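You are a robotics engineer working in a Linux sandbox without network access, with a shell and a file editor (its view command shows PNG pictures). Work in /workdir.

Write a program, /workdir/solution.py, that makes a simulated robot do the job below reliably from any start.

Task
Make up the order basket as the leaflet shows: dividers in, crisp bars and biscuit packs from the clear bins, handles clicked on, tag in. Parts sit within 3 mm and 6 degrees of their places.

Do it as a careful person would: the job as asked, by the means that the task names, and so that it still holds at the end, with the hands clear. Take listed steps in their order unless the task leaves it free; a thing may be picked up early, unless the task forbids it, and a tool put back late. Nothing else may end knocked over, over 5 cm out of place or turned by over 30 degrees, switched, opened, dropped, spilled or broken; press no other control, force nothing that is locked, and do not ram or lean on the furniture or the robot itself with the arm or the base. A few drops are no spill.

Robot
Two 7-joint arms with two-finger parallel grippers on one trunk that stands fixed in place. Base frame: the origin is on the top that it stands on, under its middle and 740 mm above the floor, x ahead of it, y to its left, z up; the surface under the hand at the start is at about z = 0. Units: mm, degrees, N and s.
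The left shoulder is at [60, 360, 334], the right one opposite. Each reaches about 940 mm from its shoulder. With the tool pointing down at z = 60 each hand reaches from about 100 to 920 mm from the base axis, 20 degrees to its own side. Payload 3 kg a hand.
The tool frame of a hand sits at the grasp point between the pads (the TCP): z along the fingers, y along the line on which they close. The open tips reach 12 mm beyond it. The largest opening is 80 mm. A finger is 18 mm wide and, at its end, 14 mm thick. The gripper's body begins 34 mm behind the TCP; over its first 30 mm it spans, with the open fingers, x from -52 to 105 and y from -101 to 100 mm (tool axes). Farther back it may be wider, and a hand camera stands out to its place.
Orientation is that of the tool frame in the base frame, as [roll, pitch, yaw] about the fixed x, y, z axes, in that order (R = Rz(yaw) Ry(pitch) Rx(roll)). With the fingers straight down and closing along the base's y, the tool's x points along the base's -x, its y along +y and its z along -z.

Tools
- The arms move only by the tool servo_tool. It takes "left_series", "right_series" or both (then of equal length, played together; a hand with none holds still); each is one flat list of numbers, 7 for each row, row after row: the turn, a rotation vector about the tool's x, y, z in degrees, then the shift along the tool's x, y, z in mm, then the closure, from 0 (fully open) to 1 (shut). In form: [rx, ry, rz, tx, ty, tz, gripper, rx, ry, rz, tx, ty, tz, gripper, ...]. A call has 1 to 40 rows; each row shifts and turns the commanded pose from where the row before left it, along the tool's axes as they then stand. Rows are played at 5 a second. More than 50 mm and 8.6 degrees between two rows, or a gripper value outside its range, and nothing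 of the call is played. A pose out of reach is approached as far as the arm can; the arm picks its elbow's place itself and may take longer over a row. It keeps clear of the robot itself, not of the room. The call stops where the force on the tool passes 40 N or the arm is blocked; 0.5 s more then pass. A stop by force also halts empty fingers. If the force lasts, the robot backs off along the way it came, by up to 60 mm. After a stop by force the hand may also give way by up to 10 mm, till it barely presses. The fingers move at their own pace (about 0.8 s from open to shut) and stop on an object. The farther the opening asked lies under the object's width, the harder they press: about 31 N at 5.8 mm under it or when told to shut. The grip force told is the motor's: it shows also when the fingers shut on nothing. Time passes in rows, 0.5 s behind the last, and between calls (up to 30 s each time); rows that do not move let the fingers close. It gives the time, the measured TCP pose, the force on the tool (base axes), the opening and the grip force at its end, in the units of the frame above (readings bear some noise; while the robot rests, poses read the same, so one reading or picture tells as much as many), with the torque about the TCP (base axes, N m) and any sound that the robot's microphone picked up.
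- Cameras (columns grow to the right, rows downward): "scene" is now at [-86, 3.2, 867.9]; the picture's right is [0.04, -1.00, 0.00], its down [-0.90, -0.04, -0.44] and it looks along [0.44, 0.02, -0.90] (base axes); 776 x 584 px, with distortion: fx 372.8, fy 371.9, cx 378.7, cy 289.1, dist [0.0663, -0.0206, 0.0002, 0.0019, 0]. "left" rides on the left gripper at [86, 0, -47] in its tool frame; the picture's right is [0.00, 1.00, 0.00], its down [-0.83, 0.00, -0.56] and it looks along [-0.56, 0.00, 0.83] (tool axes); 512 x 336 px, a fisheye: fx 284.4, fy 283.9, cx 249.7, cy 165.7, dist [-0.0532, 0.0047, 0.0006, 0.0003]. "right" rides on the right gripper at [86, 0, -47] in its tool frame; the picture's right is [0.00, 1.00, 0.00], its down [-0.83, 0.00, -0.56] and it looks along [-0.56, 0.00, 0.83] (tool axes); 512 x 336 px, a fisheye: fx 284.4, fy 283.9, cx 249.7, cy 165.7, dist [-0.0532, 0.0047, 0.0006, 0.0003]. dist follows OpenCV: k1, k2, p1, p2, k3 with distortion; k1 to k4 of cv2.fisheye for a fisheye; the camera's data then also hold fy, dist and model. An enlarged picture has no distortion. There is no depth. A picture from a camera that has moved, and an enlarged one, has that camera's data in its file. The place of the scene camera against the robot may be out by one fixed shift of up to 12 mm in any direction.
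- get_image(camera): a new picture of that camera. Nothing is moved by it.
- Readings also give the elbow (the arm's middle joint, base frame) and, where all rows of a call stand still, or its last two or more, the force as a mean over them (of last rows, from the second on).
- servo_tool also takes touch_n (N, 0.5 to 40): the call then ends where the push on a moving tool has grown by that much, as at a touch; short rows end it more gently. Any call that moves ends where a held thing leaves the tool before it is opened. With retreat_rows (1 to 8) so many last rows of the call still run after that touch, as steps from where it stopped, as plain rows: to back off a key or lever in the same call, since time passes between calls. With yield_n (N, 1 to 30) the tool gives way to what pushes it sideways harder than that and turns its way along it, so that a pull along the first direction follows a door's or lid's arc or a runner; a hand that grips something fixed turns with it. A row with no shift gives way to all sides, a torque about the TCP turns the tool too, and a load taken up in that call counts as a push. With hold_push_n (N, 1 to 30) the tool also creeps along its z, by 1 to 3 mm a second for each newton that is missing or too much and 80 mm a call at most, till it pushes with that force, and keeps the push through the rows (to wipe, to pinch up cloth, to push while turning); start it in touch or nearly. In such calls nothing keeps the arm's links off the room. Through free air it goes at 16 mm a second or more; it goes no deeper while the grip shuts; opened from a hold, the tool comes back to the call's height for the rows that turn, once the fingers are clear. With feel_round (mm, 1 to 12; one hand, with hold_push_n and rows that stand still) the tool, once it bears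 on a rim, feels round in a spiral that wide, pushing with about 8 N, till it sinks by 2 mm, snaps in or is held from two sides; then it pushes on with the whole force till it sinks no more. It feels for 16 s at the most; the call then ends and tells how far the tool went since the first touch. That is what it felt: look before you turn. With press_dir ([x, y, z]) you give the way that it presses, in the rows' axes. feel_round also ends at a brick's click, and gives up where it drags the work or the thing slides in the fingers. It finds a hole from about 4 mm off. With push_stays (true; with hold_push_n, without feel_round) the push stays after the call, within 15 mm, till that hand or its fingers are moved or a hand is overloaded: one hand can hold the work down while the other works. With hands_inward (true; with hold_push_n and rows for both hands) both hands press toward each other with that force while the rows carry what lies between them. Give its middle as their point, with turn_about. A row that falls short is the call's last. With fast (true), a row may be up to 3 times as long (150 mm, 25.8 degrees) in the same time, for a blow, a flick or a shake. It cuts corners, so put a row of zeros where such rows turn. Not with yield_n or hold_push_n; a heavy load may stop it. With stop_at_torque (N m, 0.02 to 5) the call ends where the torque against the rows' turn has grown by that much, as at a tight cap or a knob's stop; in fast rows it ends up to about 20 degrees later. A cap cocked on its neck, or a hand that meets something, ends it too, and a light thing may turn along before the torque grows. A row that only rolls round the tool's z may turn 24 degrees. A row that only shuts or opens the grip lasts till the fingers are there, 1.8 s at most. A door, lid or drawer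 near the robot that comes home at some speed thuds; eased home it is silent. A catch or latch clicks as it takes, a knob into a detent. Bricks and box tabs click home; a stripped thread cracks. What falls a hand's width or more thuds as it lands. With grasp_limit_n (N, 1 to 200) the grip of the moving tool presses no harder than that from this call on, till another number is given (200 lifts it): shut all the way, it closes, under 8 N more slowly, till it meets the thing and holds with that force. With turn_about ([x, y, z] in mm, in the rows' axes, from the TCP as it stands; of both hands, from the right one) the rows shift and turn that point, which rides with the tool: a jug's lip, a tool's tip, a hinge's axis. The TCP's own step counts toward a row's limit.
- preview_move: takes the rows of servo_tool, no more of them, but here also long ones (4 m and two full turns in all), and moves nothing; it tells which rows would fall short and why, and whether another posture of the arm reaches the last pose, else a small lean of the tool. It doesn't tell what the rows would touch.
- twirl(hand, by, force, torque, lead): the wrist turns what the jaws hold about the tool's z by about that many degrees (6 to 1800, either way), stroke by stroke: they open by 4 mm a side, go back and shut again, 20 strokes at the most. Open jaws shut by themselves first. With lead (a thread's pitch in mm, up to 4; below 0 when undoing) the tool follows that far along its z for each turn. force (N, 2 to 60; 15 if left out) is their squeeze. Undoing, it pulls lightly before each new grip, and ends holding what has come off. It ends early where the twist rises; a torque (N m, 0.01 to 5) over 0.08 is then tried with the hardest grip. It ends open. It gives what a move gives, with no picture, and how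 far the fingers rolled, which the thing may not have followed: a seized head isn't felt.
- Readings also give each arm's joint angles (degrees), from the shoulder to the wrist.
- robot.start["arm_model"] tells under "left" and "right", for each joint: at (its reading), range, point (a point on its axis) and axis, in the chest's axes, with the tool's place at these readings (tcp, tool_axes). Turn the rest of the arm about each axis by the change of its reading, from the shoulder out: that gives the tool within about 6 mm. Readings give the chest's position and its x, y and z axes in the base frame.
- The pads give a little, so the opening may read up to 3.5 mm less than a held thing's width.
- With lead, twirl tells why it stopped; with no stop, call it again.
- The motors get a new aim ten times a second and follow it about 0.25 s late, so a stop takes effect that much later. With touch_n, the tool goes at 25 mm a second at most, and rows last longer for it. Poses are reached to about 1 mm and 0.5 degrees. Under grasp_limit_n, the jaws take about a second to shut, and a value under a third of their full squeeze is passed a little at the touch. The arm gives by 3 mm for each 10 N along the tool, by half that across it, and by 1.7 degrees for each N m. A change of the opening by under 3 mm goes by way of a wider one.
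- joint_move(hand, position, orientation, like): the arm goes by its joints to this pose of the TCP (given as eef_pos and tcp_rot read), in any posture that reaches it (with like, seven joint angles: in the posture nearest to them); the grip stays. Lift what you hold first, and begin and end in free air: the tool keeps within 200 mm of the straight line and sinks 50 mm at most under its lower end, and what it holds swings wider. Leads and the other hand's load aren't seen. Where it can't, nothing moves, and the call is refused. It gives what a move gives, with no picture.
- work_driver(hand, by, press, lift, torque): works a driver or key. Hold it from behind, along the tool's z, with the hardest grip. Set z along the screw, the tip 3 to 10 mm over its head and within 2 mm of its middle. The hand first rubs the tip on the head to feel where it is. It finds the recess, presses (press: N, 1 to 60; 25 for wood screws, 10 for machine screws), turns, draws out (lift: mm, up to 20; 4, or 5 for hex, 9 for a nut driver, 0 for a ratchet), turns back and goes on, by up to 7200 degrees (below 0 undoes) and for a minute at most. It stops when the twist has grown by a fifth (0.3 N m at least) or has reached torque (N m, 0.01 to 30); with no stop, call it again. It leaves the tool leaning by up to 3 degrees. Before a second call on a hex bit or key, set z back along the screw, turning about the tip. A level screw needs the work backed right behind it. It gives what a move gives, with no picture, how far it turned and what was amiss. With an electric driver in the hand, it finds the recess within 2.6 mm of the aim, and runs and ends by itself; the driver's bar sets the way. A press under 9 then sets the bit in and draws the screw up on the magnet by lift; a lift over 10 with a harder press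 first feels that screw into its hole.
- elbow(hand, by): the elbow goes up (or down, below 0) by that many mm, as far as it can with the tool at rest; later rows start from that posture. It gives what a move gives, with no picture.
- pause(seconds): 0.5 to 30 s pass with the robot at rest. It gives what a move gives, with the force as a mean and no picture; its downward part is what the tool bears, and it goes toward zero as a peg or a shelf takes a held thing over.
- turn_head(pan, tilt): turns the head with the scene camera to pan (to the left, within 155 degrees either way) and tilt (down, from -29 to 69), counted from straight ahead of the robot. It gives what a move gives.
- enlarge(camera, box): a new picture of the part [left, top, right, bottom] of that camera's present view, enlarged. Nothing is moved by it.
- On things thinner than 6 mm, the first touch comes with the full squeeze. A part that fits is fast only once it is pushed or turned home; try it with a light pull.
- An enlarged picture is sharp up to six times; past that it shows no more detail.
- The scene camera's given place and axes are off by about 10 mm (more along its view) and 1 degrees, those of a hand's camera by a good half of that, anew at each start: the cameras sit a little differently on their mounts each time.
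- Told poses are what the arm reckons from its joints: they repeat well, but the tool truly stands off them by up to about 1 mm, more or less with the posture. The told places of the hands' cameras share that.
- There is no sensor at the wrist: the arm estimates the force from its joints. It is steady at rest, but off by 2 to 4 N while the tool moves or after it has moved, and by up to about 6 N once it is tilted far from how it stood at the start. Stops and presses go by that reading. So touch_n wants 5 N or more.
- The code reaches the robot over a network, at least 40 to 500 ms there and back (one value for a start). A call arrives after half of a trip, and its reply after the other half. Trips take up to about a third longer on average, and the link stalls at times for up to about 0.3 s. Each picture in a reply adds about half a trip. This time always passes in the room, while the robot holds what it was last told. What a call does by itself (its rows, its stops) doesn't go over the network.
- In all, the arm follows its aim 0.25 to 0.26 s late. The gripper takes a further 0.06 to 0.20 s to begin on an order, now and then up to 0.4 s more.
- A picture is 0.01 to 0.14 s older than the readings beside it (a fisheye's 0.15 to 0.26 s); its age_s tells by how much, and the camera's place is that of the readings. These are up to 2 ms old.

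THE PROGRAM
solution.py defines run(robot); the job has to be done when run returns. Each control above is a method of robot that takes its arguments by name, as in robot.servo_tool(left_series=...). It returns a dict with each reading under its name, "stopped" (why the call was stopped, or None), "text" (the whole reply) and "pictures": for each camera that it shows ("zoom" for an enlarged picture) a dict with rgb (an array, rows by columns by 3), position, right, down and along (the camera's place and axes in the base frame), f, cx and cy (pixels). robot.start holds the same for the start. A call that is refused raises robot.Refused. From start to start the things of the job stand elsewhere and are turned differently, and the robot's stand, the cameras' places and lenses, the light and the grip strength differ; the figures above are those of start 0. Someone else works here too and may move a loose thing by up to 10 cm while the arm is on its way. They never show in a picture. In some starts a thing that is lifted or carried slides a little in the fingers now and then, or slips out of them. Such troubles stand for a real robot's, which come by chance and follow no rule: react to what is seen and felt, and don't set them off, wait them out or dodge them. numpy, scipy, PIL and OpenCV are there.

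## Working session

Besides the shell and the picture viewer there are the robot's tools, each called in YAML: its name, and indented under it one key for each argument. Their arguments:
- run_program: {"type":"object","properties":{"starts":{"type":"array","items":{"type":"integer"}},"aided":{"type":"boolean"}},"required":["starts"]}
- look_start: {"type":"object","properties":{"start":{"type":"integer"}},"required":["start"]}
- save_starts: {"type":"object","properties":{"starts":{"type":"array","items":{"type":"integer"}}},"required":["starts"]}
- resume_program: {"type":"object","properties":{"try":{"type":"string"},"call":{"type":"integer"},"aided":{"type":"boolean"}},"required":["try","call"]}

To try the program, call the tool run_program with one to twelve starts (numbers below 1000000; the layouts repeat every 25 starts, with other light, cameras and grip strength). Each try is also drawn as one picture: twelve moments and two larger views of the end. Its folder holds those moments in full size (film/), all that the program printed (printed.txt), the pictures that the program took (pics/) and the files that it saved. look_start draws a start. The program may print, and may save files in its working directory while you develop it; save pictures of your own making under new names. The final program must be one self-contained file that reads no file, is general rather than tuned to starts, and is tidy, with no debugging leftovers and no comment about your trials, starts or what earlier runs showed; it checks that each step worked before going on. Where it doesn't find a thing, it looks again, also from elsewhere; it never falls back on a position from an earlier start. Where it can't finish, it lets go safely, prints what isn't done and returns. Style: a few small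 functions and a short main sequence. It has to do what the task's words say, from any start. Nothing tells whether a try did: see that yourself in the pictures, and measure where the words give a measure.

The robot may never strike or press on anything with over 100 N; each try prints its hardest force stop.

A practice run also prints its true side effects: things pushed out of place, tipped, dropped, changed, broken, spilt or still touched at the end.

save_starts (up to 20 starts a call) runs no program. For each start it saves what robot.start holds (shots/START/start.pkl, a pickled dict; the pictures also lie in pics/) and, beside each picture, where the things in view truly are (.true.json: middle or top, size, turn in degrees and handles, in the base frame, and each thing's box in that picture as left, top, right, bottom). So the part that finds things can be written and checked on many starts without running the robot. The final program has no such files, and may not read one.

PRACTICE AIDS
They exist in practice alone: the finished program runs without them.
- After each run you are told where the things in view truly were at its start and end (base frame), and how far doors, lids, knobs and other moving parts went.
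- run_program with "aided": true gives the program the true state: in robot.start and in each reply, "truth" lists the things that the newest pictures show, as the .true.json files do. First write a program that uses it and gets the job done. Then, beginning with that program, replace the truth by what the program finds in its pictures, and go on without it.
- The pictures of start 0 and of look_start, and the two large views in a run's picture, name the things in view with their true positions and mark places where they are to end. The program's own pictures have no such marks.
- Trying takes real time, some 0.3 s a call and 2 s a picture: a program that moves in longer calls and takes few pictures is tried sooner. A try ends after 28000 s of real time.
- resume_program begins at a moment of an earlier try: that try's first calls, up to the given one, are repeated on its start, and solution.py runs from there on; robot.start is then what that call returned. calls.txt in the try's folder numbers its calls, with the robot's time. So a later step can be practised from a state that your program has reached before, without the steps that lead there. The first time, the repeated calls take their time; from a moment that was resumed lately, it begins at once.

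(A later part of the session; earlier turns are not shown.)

```bash
cd /workdir && ls && wc -l src/*.py && cat src/0_head.py src/1_things.py
```

```text
an.py
build.py
col.pkl
dev.py
devsrc
e1.py
e2.py
e3.py
e4.py
e5.py
fit0.npy
fit1.py
fit2.pkl
fit2.py
gaps.py
logs.py
m.py
mk.sh
o.txt
o1.txt
o2.txt
ov.py
pics
plan_test.py
runs
shots
solution.py
src
start0
t1.py
t10.py
t11.py
t12.py
t13.py
t14.py
t15.py
t16.py
t17.py
t18.py
t2.py
t3.py
t4.py
t5.py
t6.py
t7.py
t8.py
t9.py
tr.sh
truthlib.py
v
vlib.py
   74 src/0_head.py
   78 src/1_things.py
  334 src/2_see.py
  158 src/3_arm.py
  100 src/4_move.py
  135 src/5_plan.py
  366 src/6_job.py
 1245 total
"""Makes up the pick-up order basket: dividers, crisp bars, biscuit packs, handles, tag.

Lengths are in mm and angles in degrees; poses are 4 x 4 matrices. A thing's own frame lies under
its middle, with x along its length and z up.
"""
from dataclasses import dataclass
from functools import lru_cache
from itertools import chain, product

import cv2
import numpy as np
from numpy.linalg import inv, norm
from scipy.ndimage import maximum_filter
from scipy.spatial import ConvexHull
from scipy.spatial.transform import Rotation


class Trouble(Exception):
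    """A step did not work out."""


# ---------------------------------------------------------------------------------- geometry

def frame(x=0.0, y=0.0, z=0.0, yaw=0.0, pitch=0.0, roll=0.0):
    angles = np.radians([yaw, pitch, roll])
    (cy, cp, cr), (sy, sp, sr) = np.cos(angles).tolist(), np.sin(angles).tolist()
    return np.array([[cy * cp, cy * sp * sr - sy * cr, cy * sp * cr + sy * sr, x],
                     [sy * cp, sy * sp * sr + cy * cr, sy * sp * cr - cy * sr, y],
                     [-sp, cp * sr, cp * cr, z],
                     [0, 0, 0, 1]])


def carry(pose, points):
    """The points of a frame, as seen from outside it. Both may be stacks."""
    return points @ np.swapaxes(pose[..., :3, :3], -1, -2) + pose[..., None, :3, 3]


def raised(pose, by):
    return frame(z=by) @ pose


def heading(pose):
    return np.degrees(np.arctan2(pose[1, 0], pose[0, 0]))


def gap(a, b):
    return norm(a[:3, 3] - b[:3, 3])


def turn_between(a, b):
    return Rotation.from_matrix(a[:3, :3].T @ b[:3, :3]).as_rotvec(degrees=True)


def block(pose, half, rounding=0.0):
    """An obstacle: a box about the pose's origin, grown by the rounding."""
    return np.r_[inv(pose)[:3].ravel(), half, rounding]


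def floor_at(z):
    return block(frame(z=z - 500), (3000, 3000, 500))


def clearance(centres, radii, blocks):
    """The least distance, up to 50, between balls (..., n, 3) and blocks; below 0 they overlap."""
    def distances(points, blocks):
        into = blocks[:, :12].reshape(-1, 3, 4)
        out = np.abs(into[..., :3] @ points.T + into[..., 3:]) - blocks[:, 12:15, None]
        return norm(np.maximum(out, 0), axis=1) + np.minimum(out.max(1), 0) - blocks[:, 15:]

    blocks, middles = np.array(blocks), centres.mean(-2, keepdims=True)
    span = (norm(centres - middles, axis=-1) + radii).max()
    near = blocks[distances(middles.reshape(-1, 3), blocks).min(1) < span + 50]
    least = distances(centres.reshape(-1, 3), near).min(0, initial=500).reshape(centres.shape[:-1])
    return np.minimum((least - radii).min(-1), 50)


# ------------------------------------------------------------------------ the things of the job

@dataclass
class Kind:
    count: int
    solids: list                # boxes in its own frame: (middle, half size)
    rests_at: float = 0.0       # height of its foot on the table, in a bin or in its holder
    width: float = 0.0          # between the pads
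    grip_z: float = 0.0         # height of the grasp point
    offsets: tuple = ((0, 0),)  # grasp points along its length, each with its cost
    stands: bool = False        # it stands in a holder and is put into a slot


def slab(length, width, bottom, top, x=0.0, y=0.0):
    return (x, y, (bottom + top) / 2), (length / 2, width / 2, (top - bottom) / 2)


FLOOR, RIM, SOCKET_TOP = 4.0, 66.0, 78.0
SOCKETS = list(product((-56, 56), (-81, 81)))
PACKS = ("milk", "peach")
PACK = [slab(56, 47, 0, 30), slab(73, 47, 14, 16)]
KINDS = {
    "basket": Kind(1, [slab(372, 16, 0, RIM, y=y) for y in (-80, 80)]
                   + [slab(15, 176, 0, RIM, x=x) for x in (-178.5, 178.5)]
                   + [slab(15.2, 15.2, RIM, SOCKET_TOP, x, y) for x, y in SOCKETS]
                   + [slab(73, 11.2, RIM, SOCKET_TOP, y=81)]),
    "leaflet": Kind(1, [slab(420, 60, 0, 297, y=30)]),
    "divider": Kind(2, [slab(142, 4, 0, 56), slab(40, 4, 56, 76)], 8, 4, 62, ((0, 0), (8, 1), (-8, 1)), True),
    "bar": Kind(4, [slab(104, 30, 0, 28), slab(125, 32, 13, 15)], 2, 30, 26,
                ((0, 0), (15, 0.4), (-15, 0.4), (33, 0.9), (-33, 0.9))),
    "milk": Kind(2, PACK, 2, 47, 27),
    "peach": Kind(2, PACK, 2, 47, 27),
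    "handle": Kind(2, [slab(172, 10, 80, 90)] + [slab(10, 10, 0, 80, x) for x in (-81, 81)],
                   8, 10, 87, ((16, 0), (0, 2)), True),
    "tag": Kind(1, [slab(66, 4, 0, 52)], 8, 4, 47, ((6, 0), (0, 0.5), (12, 0.5)), True),
}

# The leaflet's steps: each part's place in the basket, whose y points to the tag's pocket.
ORDER = ([("divider", frame(x, 0, FLOOR, 90)) for x in (-79, 79)]
         + [("bar", frame(x, 0, FLOOR, 90)) for x in (-56.25, 56.25, -18.75, 18.75)]
         + [("milk", frame(-126, y, FLOOR)) for y in (34, -34)]
         + [("peach", frame(126, y, FLOOR)) for y in (34, -34)]
         + [("handle", frame(x, 0, RIM, 90)) for x in (-56, 56)]
         + [("tag", frame(0, 81, RIM))])

LEAFLET_LEAN = 27.0


@lru_cache(None)
def kind_balls(kind):
    """A thing as balls (x, y, z, radius) in its own frame."""
    found = []
    for middle, half in KINDS[kind].solids:
        radius = min(half)
        axes = [np.linspace(radius - h, h - radius, int(h / 8) + 2) for h in half]
        found += [(*np.add(middle, point), radius) for point in set(product(*axes))]
    return np.array(found)


@dataclass(eq=False)
class Thing:
    kind: str
    pose: np.ndarray
    votes: float = 0.0          # how sure the pictures are of it

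    def blocks(self):
        pose = self.pose @ frame(roll=-LEAFLET_LEAN) if self.kind == "leaflet" else self.pose
        return [block(pose @ frame(*middle), half) for middle, half in KINDS[self.kind].solids] + self.holder()

    def holder(self):
        in_holder = KINDS[self.kind].stands and abs(self.pose[2, 3] - KINDS[self.kind].rests_at) < 2.5
        return [block(self.pose @ frame(z=2), (KINDS[self.kind].solids[0][1][0] + 12, 22, 10))] if in_holder else []

    def overlaps(self, blocks):
        cores = carry(self.pose, kind_balls(self.kind)[:, :3])
        return clearance(cores[cores[:, 2] > 10], 8 if self.holder() else 0, blocks) < 0
```

```bash
cd /workdir && cat src/2_see.py
```

```text
# ------------------------------------------------------------------------------------- seeing

# Colours are (red over green, blue over green, lightness), in logarithms against the gripper's white.
# A paint has a cue, which is about 1 higher on it than around it, and its least and greatest colour.
PAINTS = {name: np.array(rows, np.float32) for name, rows in {
    "white": [(-4, 7, 7), (-0.08, -0.08, -0.4), (0.08, 0.12, 9)],
    "dark": [(0, 0, -7), (-9, -9, -9), (9, 9, 9)],
    "black": [(0, 0, -4), (-0.1, -0.1, -9), (0.1, 0.1, -0.55)],
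    "slate": [(-5, 5, -3), (-0.13, -0.02, -1.1), (0.04, 0.15, -0.1)],
    "yellow": [(-2, -4, 0), (-0.02, -1.2, -0.6), (0.16, -0.3, 9)],
    "red": [(3, 1, 0), (0.5, -0.25, -9), (9, 0.1, 9)],
    "orange": [(3, -3, 0), (0.15, -1.2, -9), (0.5, -0.25, 9)],
    "teal": [(-4, 2, -1), (-9, -0.25, -9), (0.02, 0.1, 0.05)],
    "pink": [(4, 5, 0), (0.15, 0.06, -9), (0.6, 0.4, 9)],
    "bluish": [(-9, 10, 1), (-0.14, 0.01, -0.6), (0.03, 0.18, 9)],
    "cream": [(0, -9, 3), (-0.08, -0.13, -0.5), (0.15, 0.1, 9)],
}.items()}
CAMERA = frame(86, 0, -47, pitch=-34.2) @ frame(yaw=90)      # in the tool's frame; z along the view
CELL = 4


def level(length, width, z, x=0.0, y=0.0):
    """The corners of a level rectangle."""
    return np.array(list(product((x - length / 2, x + length / 2), (y - width / 2, y + width / 2), (z - 0.1, z))))


def plate(length, bottom, top):
    return np.vstack([level(length, 4, bottom), level(length, 4, top)])


def pillow(length, top_length, width, height, bevel):
    """A sealed wrapper: a body that runs out into flat ends."""
    return np.vstack([level(length, width, height / 2), level(top_length, width - 2 * bevel, height),
                      level(top_length, width, height - bevel), level(top_length, width, bevel)])


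def bow():
    """The handle: a round tube on two square feet."""
    rings = [(side * (63 + (18 + 5 * np.cos(a)) * np.cos(t)), 5 * np.sin(a), 67 + (18 + 5 * np.cos(a)) * np.sin(t))
             for side, t, a in product((-1, 1), np.linspace(0, np.pi / 2, 7), np.linspace(-np.pi / 2, np.pi / 2, 5))]
    return np.vstack([rings, level(170, 8, 0.1), level(172, 4, 12), level(162, 10, 12)])


def figure(x, up, length, width, slant):
    """A drawing on the leaflet."""
    return carry(frame(roll=90 - LEAFLET_LEAN) @ frame(x, up, yaw=slant), level(length, width, 0))


# What each kind looks like: convex bodies and their paints.
LABEL = [(level(27.5, 41, 30), "cream"), (level(11, 34, 30, x=4.3), "dark")]
LOOKS = {
    "basket": [(level(372, 176, RIM), "white"), (level(342, 144, RIM), "dark"),
               (level(73.2, 11.2, SOCKET_TOP, y=81), "white"), (level(66.6, 4.6, 76, y=81), "dark")]
    + [(level(8.6, 8.6, 75.5, *at), "dark") for at in SOCKETS],
    "leaflet": [(figure(0, 148.5, 420, 297, 0), "white"), (figure(152, 62, 91, 43, 0), "dark"),
                (figure(48, 68, 78, 39, -16), "dark"), (figure(50, 195, 57, 40, -13), "orange")]
    + [(figure(x, up, 78, 38, -15), "dark") for x, up in ((-151, 188), (-50, 188), (150, 188), (-152, 44))],
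    "handle": [(bow(), "red")],
    "bar": [(pillow(123, 80, 30, 28, 4), "orange"), (level(59, 21, 27.5), "teal")],
    "peach": [(pillow(70, 29, 46, 30, 2), "pink")] + LABEL,
    "milk": [(pillow(70, 29, 46, 30, 2), "bluish")] + LABEL,
    "tag": [(plate(66, 0, 52), "yellow")],
    "divider": [(plate(142, 0, 56), "slate"), (plate(40, 56, 76), "slate")],
    "pads": [(np.array(list(product((-9, 9), (side * 41, side * 49), (-4.5, 10.2)))), "black") for side in (-1, 1)],
}


@lru_cache(None)
def edges(kind):
    """Points along the bodies' edges, as (n, 7, 3): place, step to the next, both faces' normals, paint."""
    found = []
    for corners, paint in LOOKS[kind]:
        hull = ConvexHull(corners)
        for face, corner in product(range(len(hull.simplices)), range(3)):
            other = hull.neighbors[face, corner]
            normals = hull.equations[[face, other], :3]
            a, b = corners[np.delete(hull.simplices[face], corner)]
            if face < other and normals[0] @ normals[1] < 0.9999 and norm(b - a) > 0.5:
                count = int(np.clip(norm(b - a) / 4, 2, 40))
                found += [(a + (b - a) * (i + 0.5) / count, (b - a) / count, *normals, *PAINTS[paint])
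                          for i in range(count)]
    x, y, z = np.array(found)[:, 0].T
    covered = {"pads": abs(y) < 44, "handle": (abs(x) < 76) & (z < 20), "divider": (abs(x) < 19.9) & (abs(z - 56) < 0.2),
               "basket": (z < 70) & ((abs(abs(x) - 56) < 14) | (abs(x) < 56) & (y > 0))}
    return np.array(found)[~covered.get(kind, z < -1)]


def contour(kind, eye):
    """The edge points on the outline as seen from the eye: places, steps, outward directions, paints."""
    places, steps, first, second = edges(kind).swapaxes(0, 1)[:4]
    sight = places - eye
    outward = np.cross(sight, steps)
    outward *= (np.sign((outward * (first + second)).sum(1)) / (norm(outward, axis=1) + 1e-9))[:, None]
    on = (first * sight).sum(1) * (second * sight).sum(1) < 0
    return places[on], steps[on], outward[on], edges(kind)[on, 4:]


def likeness(colours, paints):
    """1 for colours within the paints' range, falling to 0 outside it."""
    beyond = np.maximum(paints[..., 1, :] - colours, colours - paints[..., 2, :]) * np.float32([12, 12, 5])
    return np.clip(1 - np.maximum(np.maximum(beyond[..., 0], beyond[..., 1]), beyond[..., 2]), 0, 1)


def hidden(eye, points, blocks):
    """Which points lie behind a block."""
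    blocks = np.array(blocks)
    into, half = blocks[:, :12].reshape(-1, 3, 4), blocks[:, 12:15, None] + blocks[:, 15:, None]
    origin = (into @ [*eye, 1])[..., None]
    sight = into[..., :3] @ (points - eye).T + 1e-9
    a, b = (-half - origin) / sight, (half - origin) / sight
    enters, leaves = np.minimum(a, b).max(1), np.maximum(a, b).min(1)
    return ((enters < leaves) & (enters > 0) & (enters < 1 - 6 / norm(points - eye, axis=1))).any(0)


class View:
    """A hand camera's picture, with the poses of the camera and the tool."""

    def __init__(self, picture, fix, tool, opening):
        self.lens, self.told = picture, tool @ CAMERA
        self.told[:3, :3] = Rotation.from_matrix(np.c_[picture["right"], picture["down"], picture["along"]]).as_matrix()
        self.tool = self.told @ inv(CAMERA)
        self.hand = [block(tool @ frame(z=-60), (21, 105, 26))] + [
            block(tool @ frame(0, side * (opening / 2 + out), z), half, 1.5)
            for side in (-1, 1) for out, z, half in ((8, 0, (10, 7, 12)), (20, -22, (11, 14, 16)))]
        self.correct(fix)
        rgb = cv2.GaussianBlur(picture["rgb"].astype(np.float32), (0, 0), 0.7)
        gripper = rgb[-len(rgb) // 5:].reshape(-1, 3)
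        white = np.median(gripper[gripper.min(1) >= np.percentile(gripper.min(1), 70)], axis=0)
        self.image = np.log(rgb / (white + 1) + 0.2) @ np.float32([[1, 0, 1 / 3], [-1, -1, 1 / 3], [0, 1, 1 / 3]])

    def correct(self, fix):
        """Sets the camera's pose: the told one, moved by the fix."""
        self.pose = self.told @ fix
        self.corner, self.plans = np.array([-200, self.pose[1, 3] - 640]), {}

    def pixels(self, pose, points):
        """Where the points of a frame at this pose in the camera's frame show in the picture."""
        x, y, z = carry(pose, points).T
        lens, out = self.lens, np.hypot(x, y) + 1e-9
        angle = np.minimum(np.arctan2(out, z), 1.5)
        scale = angle * np.polyval([*lens["dist"][::-1], 1], angle ** 2) / out
        return np.c_[lens["cx"] + lens["f"] * x * scale, lens["cy"] + lens["fy"] * y * scale]

    def colours(self, pixels):
        return cv2.remap(self.image, pixels.astype(np.float32), None, cv2.INTER_LINEAR, borderValue=(np.nan,) * 3)

    def plan(self, z):
        """The picture laid on the level plane at this height, in cells along x and y from the corner."""
        if z not in self.plans:
            knots = self.corner + (np.indices((68, 80)).reshape(2, -1).T * 4 + 1.5) * CELL
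            pixels = self.pixels(inv(self.pose) @ frame(z=z), np.pad(knots, ((0, 0), (0, 1))))
            self.plans[z] = self.colours(cv2.resize(pixels.reshape(68, 80, 2), None, fx=4, fy=4))
        return self.plans[z]


@dataclass
class Sighting:
    pose: np.ndarray
    shown: float        # the share of the outline that is in view
    support: float      # the share of that on which the picture has a fitting edge
    firmness: float     # the same for its sides or for its ends, whichever is less
    matches: tuple


def match(view, kind, pose, reach, blocks):
    """Looks for the picture's edges within reach (mm) of the outline of a thing at this pose."""
    seen = inv(view.pose) @ pose
    places, steps, outward, paints = contour(kind, inv(seen)[:3, 3])
    at = view.pixels(seen, places)
    along, out = view.pixels(seen, places + steps) - at, view.pixels(seen, places + outward) - at
    weights = np.minimum(norm(along, axis=1) / 3, 1)
    along /= norm(along, axis=1, keepdims=True) + 1e-9
    normals = along[:, ::-1] * [1, -1]
    normals *= np.sign((normals * out).sum(1, keepdims=True))
    reaches = np.clip(reach * norm(out, axis=1, keepdims=True), 1.3, 30)
    span = int(reaches.max() + 1)
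    lines = at[:, None] + np.arange(-span - 2, span + 3)[:, None] * normals[:, None]
    colours = sum(view.colours(lines + shift * along[:, None]) for shift in (-1, 0, 1)) / 3
    contrast = ((colours[:, :-2] - colours[:, 2:]) * paints[:, :1]).sum(2)
    before, here, after = contrast[:, :-2], contrast[:, 1:-1], contrast[:, 2:]
    peaks = (here >= before) & (here > after) & (here > 0.12)
    offsets = np.arange(-span, span + 1) + (after - before) / np.where(peaks, 4 * here - 2 * (before + after), np.inf)
    strength = np.tanh(here * 2) * likeness(colours[:, :-4], paints[:, None])
    merit = np.where(peaks & (np.abs(offsets) < reaches), strength * np.exp(-0.5 * (offsets / reaches) ** 2), 0)
    shown = np.isfinite(here[:, span])
    if kind != "pads":
        shown &= ~hidden(view.pose[:3, 3], carry(pose, places), blocks + view.hand)
    found = np.flatnonzero(shown & (merit.max(1) > 0))
    best = found, merit.argmax(1)[found]
    matches = (places[found], normals[found], at[found] + offsets[best][:, None] * normals[found],
               weights[found] * strength[best])
    fitting, ends = np.minimum(strength[best] * 2, 1), np.abs(steps[:, 0]) < norm(steps, axis=1) / 2
    support, *parts = [(some[found] @ fitting) / (some[shown].sum() + 1)
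                       for some in (weights, weights * ends, weights * ~ends)]
    return Sighting(pose, weights[shown].sum() / weights.sum(), support, min(parts), matches)


def misses(view, seen, matches):
    places, normals, pixels, _ = matches
    return ((view.pixels(seen, places) - pixels) * normals).sum(1)


def adjust(misses_at, weights, change, doubt, scale):
    """The change that best removes the misses, but for those far over the scale; doubt is how large it may be."""
    stiffness = np.diag(1 / np.square(doubt))
    for _ in range(3):
        now = misses_at(change)
        slopes = np.array([misses_at(change + step) - now for step in np.eye(len(change)) / 100]) * 100
        pulls = slopes * weights / (1 + (now / scale) ** 2)
        change = change - np.linalg.solve(pulls @ slopes.T + stiffness, pulls @ now + stiffness @ change)
    return change


def align(view, kind, pose, doubt, blocks, reaches=(7, 4, 2.5, 1.5)):
    """Fits a thing's outline to the picture. doubt is for x, y, z, yaw, pitch and roll in its own frame."""
    change, seen = np.zeros(6), inv(view.pose) @ pose
    for reach in reaches:
        matches = match(view, kind, pose @ frame(*change), reach, blocks).matches
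        change = adjust(lambda c: misses(view, seen @ frame(*c), matches), matches[3], change, doubt,
                        0.4 + reach / 4)
    return match(view, kind, pose @ frame(*change), 1.5, blocks)


@lru_cache(None)
def pattern(kind):
    """Pairs of points just inside and just outside a thing's outline, with their paints."""
    lean = LEAFLET_LEAN if kind == "leaflet" else 0 if KINDS[kind].stands else 90
    places, steps, outward, paints = contour(kind, (frame(roll=-lean) @ [300, -1e6, 400, 1])[:3])
    marks = np.cumsum(norm(steps, axis=1) * (places[:, 2] > 14))
    pick = np.searchsorted(marks, np.linspace(1, marks[-1] - 1, int(np.clip(marks[-1] / 14, 20, 70))))
    margin = (8 if kind in ("basket", "leaflet") else 4.5) * outward[pick]
    return places[pick] - margin, places[pick] + margin, paints[pick]


def suspects(view, kind):
    """The poses on the table at which the picture is most like a thing of this kind."""
    (inner, outer, paints), z = pattern(kind), KINDS[kind].rests_at
    step = min(np.degrees(1.4 * norm(outer[0] - inner[0]) / 2 / norm(inner[:, :2], axis=1).max()), 12)
    yaws = np.arange(*{"leaflet": (-120, -60), "milk": (-180, 180)}.get(kind, (-180, 0)), step)
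    border, maps = 72, {}

    def shifted(point, paint):
        key = round((point[2] + z) / 6) * 6, paint.tobytes()
        if key not in maps:
            layers = np.float32([view.plan(key[0]) @ paint[0], likeness(view.plan(key[0]), paint)])
            maps[key] = np.pad(layers, ((0, 0), (border, border), (border, border)), constant_values=np.nan)
        row, column = np.round(point[:2] / CELL).astype(int) + border
        return maps[key][:, row:row - 2 * border, column:column - 2 * border]

    scores = np.zeros((len(yaws), *view.plan(0).shape[:2]), np.float32)
    for score, yaw in zip(scores, yaws):
        for a, b, paint in zip(carry(frame(yaw=yaw), inner), carry(frame(yaw=yaw), outer), paints):
            (cue, like), around = shifted(a, paint), shifted(b, paint)[0]
            score += cv2.patchNaNs(np.clip(cue - around, -1, 1) * like, 0)
    best = scores.max(0) / len(paints)
    tops = np.argwhere((best == maximum_filter(best, 7)) & (best > 0.2))
    tops = sorted(tops, key=lambda top: -best[tuple(top)])[:KINDS[kind].count + 3]
    return [frame(*view.corner + top * CELL, z, yaws[scores[:, top[0], top[1]].argmax()]) for top in tops]


RESTING = (10, 10, 1.5, 5, 0.3, 0.3)
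ROUGHLY = (10, 10, 10, 5, 1, 1)


def sight(view, thing, blocks, doubt=RESTING, **options):
    """Aligns a thing with the picture; a pack's print may lie either way round."""
    sightings = []
    for flip in (0, 180) if thing.kind in PACKS else (0,):
        sightings.append(align(view, thing.kind, thing.pose @ frame(yaw=flip), doubt, blocks + thing.holder(), **options))
        sightings[-1].pose = sightings[-1].pose @ frame(yaw=flip)
    return max(sightings, key=lambda seen: seen.support)


def sight_near(view, thing, blocks, doubt, moves):
    """The best sighting of a thing that may have made one of these moves, or None."""
    sightings = [sight(view, Thing(thing.kind, thing.pose @ move), blocks, doubt) for move in [frame(), *moves]]
    best = max(sightings, key=lambda seen: seen.support + seen.firmness)
    return best if best.support > 0.4 and best.firmness > 0.3 and best.shown > 0.4 else None


def upright(pose, z):
    return frame(*pose[:2, 3], z, heading(pose))


def weigh(views, thing, blocks):
    """The thing as the views have it, with their votes for or against it."""
    votes, best = 0.0, (0, thing.pose)
    for view in views:
        if match(view, thing.kind, thing.pose, 1, blocks + thing.holder()).shown > 0.3:
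            seen = sight(view, thing, blocks)
            weight = seen.shown ** 2 * min(1, 450 / gap(view.pose, thing.pose)) ** 2
            support = seen.support if gap(seen.pose, thing.pose) < 15 else 0
            votes += weight * (max(support, 0.35) - 0.55)
            best = max(best, (weight * (support - 0.55), seen.pose), key=lambda entry: entry[0])
    return Thing(thing.kind, upright(best[1], KINDS[thing.kind].rests_at), votes)


def find(views, kind, blocks, doubt=RESTING):
    """The things of a kind that the views show, the surest first; none of them lies in a block."""
    sightings = [sight(view, Thing(kind, pose @ frame(yaw=flip)), blocks, doubt, reaches=(10, 6, 3.5, 2))
                 for view in views for pose in suspects(view, kind) for flip in (0, 180)[:1 + (kind == "basket")]]
    poses = []
    for seen in sorted(sightings, key=lambda seen: -seen.support * seen.shown ** 0.5):
        known = any(gap(seen.pose, pose) < 10 and norm(turn_between(seen.pose, pose)) < 10 for pose in poses)
        if seen.support > 0.55 and seen.shown > 0.35 and not known:
            poses.append(seen.pose)
    found = []
    for thing in sorted((weigh(views, Thing(kind, pose), blocks) for pose in poses), key=lambda thing: -thing.votes):
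        if thing.votes > 0.04 and not thing.overlaps(blocks + [b for other in found for b in other.blocks()]):
            found.append(thing)
    return found


def calibrate(views, basket):
    """How a camera truly sits against its told place, by the basket and the open pads; None if they do not tell."""
    def misses_at(change):
        fix, placed = frame(*change[:6]), basket @ frame(*change[6:8], 0, change[8])
        return np.concatenate([misses(view, inv(view.told @ fix) @ (view.tool if kind == "pads" else placed), matches)
                               for view, kind, matches in marks])

    change, marks = np.zeros(9), []
    for kind, reaches in (("basket", (20, 14, 9, 6, 4, 2.5, 1.5)), ("pads", (7, 4, 2.5, 1.5))):
        for view in views:
            view.correct(frame(*change[:6]))
            seen = align(view, kind, view.tool if kind == "pads" else basket, ROUGHLY, [], reaches)
            marks += [(view, kind, seen.matches)] * bool(seen.support > 0.62 and seen.shown > 0.5)
        if len(marks) < 3:
            return None
        for scale in (30, 3, 0.7):
            change = adjust(misses_at, np.concatenate([matches[3] for *_, matches in marks]), change,
                            (8, 8, 8, 1, 1, 1, 30, 30, 10), scale)
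    return frame(*change[:6]) if np.median(np.abs(misses_at(change))) < 0.6 else None
```

```bash
cd /workdir && cat src/3_arm.py src/4_move.py
```

```text
# --------------------------------------------------------------------------------------- arms

DOWN = frame(roll=180)
FULL_OPENING = 80.0
MAST = [block(frame(z=55), (0, 0, 55), 58), block(frame(-55, 0, 480, pitch=-7), (0, 0, 420), 40)]
COLUMNS = {side: [block(frame(60, y, 167), (0, 0, 167), 68), block(frame(60, y, 334), (0, 0, 0), 112),
                  block(frame(15, y, 10), (85, 60, 10), 35)] for side, y in (("left", 360), ("right", -360))}
FIXED = MAST + [floor_at(0)] + COLUMNS["left"] + COLUMNS["right"]
TRAVEL_HEIGHT = 200.0


def balls(radius, xs, ys, zs):
    return [(*centre, radius) for centre in product(xs, ys, zs)]


PALM = np.array(balls(10, (-8, 8), np.linspace(-91, 91, 24), (-44,))
                + balls(21, (0,), np.linspace(-81, 81, 10), (-64, -92))
                + balls(32, (0,), (-50, 0, 50), (-92,)) + balls(20, (0,), (-80, 72), (-130,))
                + balls(6, (-46, -36), (-11, 0, 11), (-49, -63, -77))
                + balls(19, (91,), (0,), (-65,)) + balls(10, (45,), (0,), (-84,))
                + balls(10, (62,), (0,), (-77,)) + balls(48, (0,), (0,), (-135, -165)))


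@lru_cache(None)
def hand_balls(opening):
    """The hand as balls (x, y, z, radius) in the tool's frame."""
    fingers = [(x, side * (opening / 2 + out), z, radius) for side in (-1, 1) for x in (-5, 5)
               for out, z, radius in ((4, 8, 4), (10.5, 8, 4), (11, 0, 6), (14, -9, 6),
                                      (17, -18, 7), (19, -28, 7))]
    return np.vstack([PALM, fingers])


def load_balls(kind, in_hand):
    """A held part as balls in the tool's frame."""
    found = kind_balls(kind)
    return np.c_[carry(in_hand, found[:, :3]), found[:, 3]]


def hand_clearance(poses, shape, blocks):
    return clearance(carry(np.asarray(poses), shape[:, :3]), shape[:, 3], blocks)


class Linkage:
    """An arm's kinematics, and the search for postures and for ways between them."""

    LINK_RADII = np.array([70, 75, 85, 70, 65, 65, 72, 60, 58])

    def __init__(self, start, side):
        model = start["arm_model"][side]
        self.zero = np.array(model["at"])
        self.low, self.high = np.array(model["range"]).T
        self.points = np.array(model["point"]) + start["chest position"]
        self.axes = np.array(model["axis"]) / norm(model["axis"], axis=1)[:, None]
        self.twists = np.zeros((7, 1, 4, 4))
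        self.twists[:, 0, :3, :3] = np.cross(np.eye(3), self.axes[:, None])
        self.twists[:, 0, :3, 3] = np.cross(self.points, self.axes)
        self.tool = told_pose(start, side)
        self.column = COLUMNS[side]
        parked_upper_arm = block(frame(60, -self.points[0, 1], 520), (0, 0, 190), 115)
        self.others = MAST + [floor_at(0), parked_upper_arm] + COLUMNS["left" if side == "right" else "right"]
        self.easy = np.array([0, 0, 0, 120, 0, 50, -20.0])
        spread = np.random.default_rng(0).uniform(-1, 1, (30, 7))
        self.seeds = self.easy + spread * [110, 40, 110, 45, 160, 60, 150]

    def chain(self, q):
        """For postures (n, 7): a point on each joint's axis, the axes and the tool's pose."""
        angles = np.radians(q - self.zero).T[..., None, None]
        moved = np.eye(4) + np.sin(angles) * self.twists + (1 - np.cos(angles)) * (self.twists @ self.twists)
        for joint in range(1, 7):
            moved[joint] = moved[joint - 1] @ moved[joint]
        points = np.einsum("jnab,jb->nja", moved[..., :3, :3], self.points) + moved[..., :3, 3].swapaxes(0, 1)
        return points, np.einsum("jnab,jb->nja", moved[..., :3, :3], self.axes), moved[6] @ self.tool

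    def links(self, q):
        """Balls along the arm from the shoulder to the wrist, and the tool's pose."""
        points, _, tool = self.chain(q)
        shoulder, elbow, wrist = points[:, 1], points[:, 3], points[:, 4]
        flange = tool[:, :3, 3] - 207 * tool[:, :3, 2]
        along = [shoulder + t * (points[:, 2] - shoulder) for t in (0.45, 0.8)]
        along += [elbow + t * (wrist - elbow) for t in (0, 0.28, 0.55, 0.8, 1)]
        return np.stack(along + [flange, flange - 45 * tool[:, :3, 2]], 1), tool

    def room_left(self, q, shape, blocks):
        """How far the arm with this hand keeps from the blocks and from its own column."""
        centres, tool = self.links(q)
        return np.minimum.reduce([
            clearance(centres, self.LINK_RADII, blocks + self.others),
            clearance(centres[:, 5:], self.LINK_RADII[5:], self.column) + 15,
            hand_clearance(tool, shape, blocks + self.others + self.column)])

    def solve(self, q, pose, steps, ease):
        """Postures near q that reach the pose, eased away from the joints' limits, and their miss."""
        for step in range(steps):
            points, axes, tool = self.chain(q)
            miss = np.c_[(pose[:3, 3] - tool[:, :3, 3]) / 250,
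                         Rotation.from_matrix(pose[:3, :3] @ tool[:, :3, :3].swapaxes(1, 2)).as_rotvec()]
            jac = np.concatenate([np.cross(axes, tool[:, None, :3, 3] - points) / 250, axes], 2)
            weight = np.clip(np.minimum(q - self.low, self.high - q) / 10, 0.1, 1)[:, :, None]
            back = weight * jac @ inv(jac.swapaxes(1, 2) @ (weight * jac) + 3e-4 * np.eye(6))
            wish = (np.exp((self.low - q) / 10) - np.exp((q - self.high) / 10)
                    + (self.easy - q) * [6, 0, 6, 0, 6, 0, 1] / 1e4) * ease * (step < steps - 4)
            miss_left = miss - np.einsum("nji,nj->ni", jac, wish)
            change = np.degrees(wish + np.einsum("nji,ni->nj", back, miss_left))
            change /= np.maximum(1, np.abs(change).max(1) / 25)[:, None]
            q = np.clip(q + change, self.low, self.high)
        return q, norm(miss, axis=1) * 250

    def posture(self, poses, blocks, now):
        """The best posture at the last of a row of poses that the arm can follow, with its cost."""
        flanges = np.array([pose[:3, 3] - 207 * pose[:3, 2] for pose in poses])
        if norm(flanges - self.points[0], axis=1).max() > 795:
            return None
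        q, cost = np.vstack([now, self.seeds]), 0.0
        for index, pose in enumerate(poses):
            before = q
            q, miss = self.solve(q, pose, 9 if index else 32, 0.15 if index else 0.5)
            margin = np.minimum(q - self.low, self.high - q).min(1)
            cost = np.maximum(cost, np.maximum(0, 12 - margin) / 4 + np.maximum(0, 50 - q[:, 3]) / 15)
            good = (miss < 1.5) & (margin > 2.5) & (q[:, 5] < 125) & (q[:, 3] > 32)
            good &= (np.abs(q - before).max(1) < 40) | (index == 0)
            if good.any():
                good &= self.room_left(q, PALM[-2:], blocks) > 8
            q, cost = q[good], cost[good]
            if not len(q):
                return None
        cost += np.abs(q - self.easy) @ [0.5, 0, 2, 0, 4, 0, 0.5] / 400
        best = np.argmin(cost + np.abs(q - now).max(1) / 200)
        return q[best], cost[best]

    def route(self, start, goal, shape, blocks):
        """Postures that lead from start to goal in clear straight moves of the joints."""
        def room(*stops):
            line = [np.linspace(a, b, 4 + int(np.abs(b - a).max() / 5)) for a, b in zip(stops, stops[1:])]
            return self.room_left(np.vstack(line), shape, blocks).min()

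        def lifted(q, by):
            return self.solve(q[None], raised(self.chain(q[None])[2][0], by), 15, 0.2)[0][0]

        at_start, at_goal = self.room_left(np.array([start, goal]), shape, blocks)
        need = max(min(30, at_start - 4, at_goal - 4), min(at_start - 1, 0))
        ways = [[]] + [[lifted((start + goal) / 2, by)] for by in (80, 160, 260)]
        ways += [[lifted(start, by), lifted(goal, by)] for by in (80, 180)]
        rng = np.random.default_rng(0)
        for spread in np.linspace(5, 40, 120):
            shift = rng.normal(0, spread, 7) - [0, spread / 2, 0, spread, 0, 0, 0]
            ways.append([np.clip(start + t * (goal - start) + shift, self.low + 6, self.high - 6)
                         for t in (0.2, 0.8)])
        for way in ways:
            if room(start, *way, goal) > need:
                return way + [goal]
        raise Trouble("no clear way for the arm")


def told_pose(reading, side):
    roll, pitch, yaw = reading[side + "_tcp_rot"]
    return frame(*reading[side + "_eef_pos"], yaw, pitch, roll)


LOOKOUTS = [np.array([swing, 0, 0, 100, 0, 112, 0.0]) for swing in (60, 15, -35, -90)]
PARKED = LOOKOUTS[-1]


class Arm:
    """One arm: its latest readings, what it holds and its moves."""

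    def __init__(self, robot, side):
        self.robot, self.side = robot, side
        self.linkage = Linkage(robot.start, side)
        self.aim = told_pose(robot.start, side)
        self.asked_opening = FULL_OPENING
        self.held, self.in_hand, self.hold = None, None, None
        self.camera_fix = np.eye(4)
        self.note(robot.start)

    def note(self, reply):
        """Takes over the readings of a reply, and tells whether the move went to its end."""
        self.pose = told_pose(reply, self.side)
        self.joints = np.array(reply[self.side + "_joint angles"])
        self.opening = reply[self.side + "_opening"]
        self.force = np.array(reply[self.side + "_wrist_force"])
        self.reply = reply
        arrived = not reply["stopped"] and gap(self.pose, self.aim) < 5
        if not arrived:
            self.aim = self.pose
        return arrived

    def play(self, rows, **options):
        closure = 1 - self.asked_opening / FULL_OPENING
        series = [float(value) for row in rows for value in (*row, closure)]
        return self.note(self.robot.servo_tool(**{self.side + "_series": series}, **options))

    def move(self, *poses, speed=150, **options):
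        """Goes in straight lines through the poses; False if it was stopped on the way."""
        rows = []
        for pose in poses:
            turn, shift = turn_between(self.aim, pose), pose[:3, 3] - self.aim[:3, 3]
            count = int(max(norm(shift), 5 * norm(turn)) / speed * 5) + 1
            for index in range(count):
                axes = self.aim[:3, :3] @ Rotation.from_rotvec(turn * index / count, degrees=True).as_matrix()
                rows.append([*turn / count, *shift @ axes / count])
            self.aim = pose
        return self.play(rows, **options)

    def go(self, *poses, **options):
        if not self.move(*poses, **options):
            raise Trouble("the arm was stopped: %s" % (self.reply["stopped"] or "out of reach"))

    def grip(self, opening, **options):
        self.asked_opening = min(opening, FULL_OPENING)
        self.play([np.zeros(6)], **options)

    def shape(self):
        hand = hand_balls(self.opening)
        return np.vstack([hand, load_balls(self.held.kind, self.in_hand)]) if self.held else hand

    def blocks(self):
        centres, tool = self.linkage.links(self.joints[None])
        hand = block(tool[0] @ frame(25, 0, -80), (80, 100, 95), 25)
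        return [hand] + [block(frame(*centre), (0, 0, 0), radius + 25)
                         for centre, radius in zip(centres[0], Linkage.LINK_RADII)]

    def travel(self, posture, blocks, pose=None):
        """Goes by the joints to a posture, well above the things on the table."""
        stops = [self.joints] + self.linkage.route(self.joints, posture, self.shape(), blocks + [floor_at(150)])
        steps = np.vstack([np.linspace(a, b, int(np.abs(b - a)[:6].max() / 65) + 2)[1:]
                           for a, b in zip(stops, stops[1:])])
        poses = list(self.linkage.chain(steps)[2])
        poses[-1] = poses[-1] if pose is None else pose
        for step, self.aim in zip(steps, poses):
            angles = Rotation.from_matrix(self.aim[:3, :3]).as_euler("xyz", degrees=True)
            try:
                reply = self.robot.joint_move(hand=self.side, position=self.aim[:3, 3].tolist(),
                                              orientation=angles.tolist(), like=step.tolist())
            except self.robot.Refused as refusal:
                self.aim = self.pose
                raise Trouble("the move was refused: %s" % refusal)
            if not self.note(reply):
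                raise Trouble("the arm was stopped: %s" % reply["stopped"])

    def park(self, blocks):
        if np.abs(self.joints - PARKED).max() > 15:
            self.travel(PARKED, blocks)

    def look(self):
        picture = self.robot.get_image(camera=self.side)["pictures"][self.side]
        return View(picture, self.camera_fix, self.pose, self.opening)

    def look_at(self, point, turn, distance, blocks):
        """A view of a point from above, or None; turn swings the hand round it, from the shoulder's side."""
        back = np.degrees(np.arctan2(*(self.linkage.points[0] - point)[1::-1]))
        for slant in (-14, -34, 0, -44):
            pose = frame(*point, back + turn) @ DOWN @ frame(pitch=slant) @ frame(z=-distance, yaw=90) @ inv(CAMERA)
            found = self.linkage.posture([pose], blocks, self.joints)
            if found and found[1] < 2 and self.linkage.room_left(found[0][None], self.shape(), blocks) > 20:
                self.travel(found[0], blocks, pose)
                return self.look()
```

```bash
cd /workdir && cat src/5_plan.py
```

```text
# ----------------------------------------------------------------------------------- planning

@dataclass(eq=False)
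class Hold:
    """How a part sits in the fingers."""
    grip: np.ndarray            # the tool in the part's frame, before it is pitched
    pitch: float
    width: float
    cost: float

    def tool(self, skew=0.0, roll=0.0):
        return self.grip @ frame(yaw=skew, roll=roll) @ frame(pitch=self.pitch)


@dataclass(eq=False)
class Way:
    """A way of the hand down and up again: its poses from the lowest one to the hover."""
    poses: list
    opening: float
    cost: float


@dataclass
class Plan:
    arm: Arm
    grasp: tuple                # the thing, its hold, and the flip, skew and roll of the hand at the pick
    way: Way
    cost: float


def holds(kind):
    spec = KINDS[kind]
    grips = [(frame(x, 0, spec.grip_z), spec.width, cost) for x, cost in spec.offsets]
    if kind in PACKS:
        grips.append((frame(0, 0, spec.grip_z - 3, yaw=90), 73, 6))
    return [Hold(grip @ DOWN, pitch, width, cost + abs(pitch) / 15 + (pitch < 0))
            for grip, width, cost in grips for pitch in (0, 15, 30, 45, -15, -30)]


def between(poses, count):
    """The first pose and as many more on each straight piece of a way that does not turn."""
    return [poses[0]] + [a + (b - a) * t / count for a, b in zip(poses, poses[1:]) for t in range(1, count + 1)]


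def way_up(pose, opening, rise, hanging, blocks):
    """The way straight up by the rise, then back along the tool till what hangs below can travel."""
    clear = raised(pose, rise)
    poses = [pose, clear, clear @ frame(z=max(TRAVEL_HEIGHT + hanging - clear[2, 3], 20) / clear[2, 2])]
    shape = hand_balls(opening)
    if hand_clearance(pose, shape, blocks + FIXED) > 2:
        room = hand_clearance(between(poses, 4), shape, blocks + FIXED).min()
        if room > 2:
            return Way(poses, opening, max(0, 7 - room) / 3)


def way_to_pick(thing, hold, flip, skew, roll, blocks):
    across = np.radians(abs(skew))
    opening = round(min(FULL_OPENING, hold.width / np.cos(across) + 18 * np.tan(across) + 10 + abs(roll) / 3))
    return way_up(thing.pose @ frame(yaw=flip) @ hold.tool(skew, roll), opening, 35, hold.grip[2, 3], blocks)


def way_to_put(kind, hold, place, blocks):
    """Plates and handles go all the way in; bars and packs as deep as there is room for the hand."""
    opening, seated, fall = min(FULL_OPENING, hold.width + 8), place @ hold.tool(), 0
    if not KINDS[kind].stands:
        room = hand_clearance([raised(seated, by) for by in range(80)], hand_balls(opening), blocks)
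        fall = np.flatnonzero(room < 2.5).max(initial=-1) + 1
    way = way_up(raised(seated, fall), opening, max(15, SOCKET_TOP + 15 - place[2, 3] - fall),
                 hold.grip[2, 3], blocks)
    if way:
        way.cost = fall / 12 + way.cost * KINDS[kind].stands
    return way


def plan_carry(arms, things, place, obstacles):
    """The best arm, thing, hold and ways to bring one of these like things to the place, or None.

    obstacles(thing) gives the blocks of everything else; arms maps each arm to the cost of using it.
    """
    kind, blocks = things[0].kind, {thing: obstacles(thing) for thing in things}
    postures, picks, best = {}, {}, None

    def strain(arm, way, thing):
        if (arm, way) not in postures:
            postures[arm, way] = arm.linkage.posture(between(way.poses, 2), blocks[thing], arm.joints)
        return postures[arm, way][1] if postures[arm, way] else np.inf

    options = []
    for hold, turn in product(holds(kind), (0, 180)):
        put = way_to_put(kind, hold, place @ frame(yaw=turn), blocks[things[0]])
        skews = (0, 15, -15, 30, -30) if not KINDS[kind].stands and hold.width < 70 else (0,)
        rolls = (0,) if KINDS[kind].stands else (0, 10, -10, 20, -20)
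        flips = (turn,) if kind == "tag" else (0, 180)
        options += [(hold.cost + put.cost + abs(skew) / 10 + abs(roll) / 8, put, (thing, hold, flip, skew, roll))
                    for thing, flip, skew, roll in product(things, flips, skews, rolls) if put]
    for cost, put, grasp in sorted(options, key=lambda option: option[0]):
        thing, hold = grasp[:2]
        if best and (cost > best.cost - 0.8 or len(postures) > 300):
            break
        if grasp not in picks:
            picks[grasp] = way_to_pick(*grasp, blocks[thing])
        for arm, total in arms.items() if picks[grasp] else ():
            total += cost + picks[grasp].cost
            for way in (put, picks[grasp]):
                total += strain(arm, way, thing) if total < (best.cost if best else np.inf) else 0
            if total < (best.cost if best else np.inf):
                best = Plan(arm, grasp, picks[grasp], total)
    return best


def best_way(arms, ways, blocks):
    """Of ways, each with a tag, the cheapest that an arm can follow: (arm, way, tag)."""
    best, least = None, np.inf
    for way, tag in sorted((entry for entry in ways if entry[0]), key=lambda entry: entry[0].cost):
        for arm, cost in arms.items():
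            if cost + way.cost < least - 0.3:
                found = arm.linkage.posture(between(way.poses, 2), blocks, arm.joints)
                if found and cost + way.cost + found[1] < least:
                    best, least = (arm, way, tag), cost + way.cost + found[1]
    if not best:
        raise Trouble("the hand finds no way to the place")
    return best


def ways_to_draw(thing, place, blocks):
    """Ways to set the shut fingertips on a part in the basket, each with the pose that draws it to its place."""
    top, spots = 2 * KINDS[thing.kind].solids[0][0][2], np.arange(-36, 37, 12) if thing.kind == "bar" else (-6, 0, 6)
    for along, aside, yaw, pitch in product(spots, (0, 8, -8), (0, 90, 180, 270), (0, 10, 20, 30, 40)):
        tool = frame(along, aside, top + 9 * np.sin(np.radians(pitch)), yaw) @ DOWN @ frame(pitch=pitch) @ frame(z=-12)
        way = way_up(thing.pose @ tool, 0, 25, top, blocks)
        if way and hand_clearance(place @ tool, hand_balls(0), blocks) > 1:
            way.cost += pitch / 15 + abs(aside) / 8 - gap(way.poses[0], place @ tool) / 3
            yield way, tool
```

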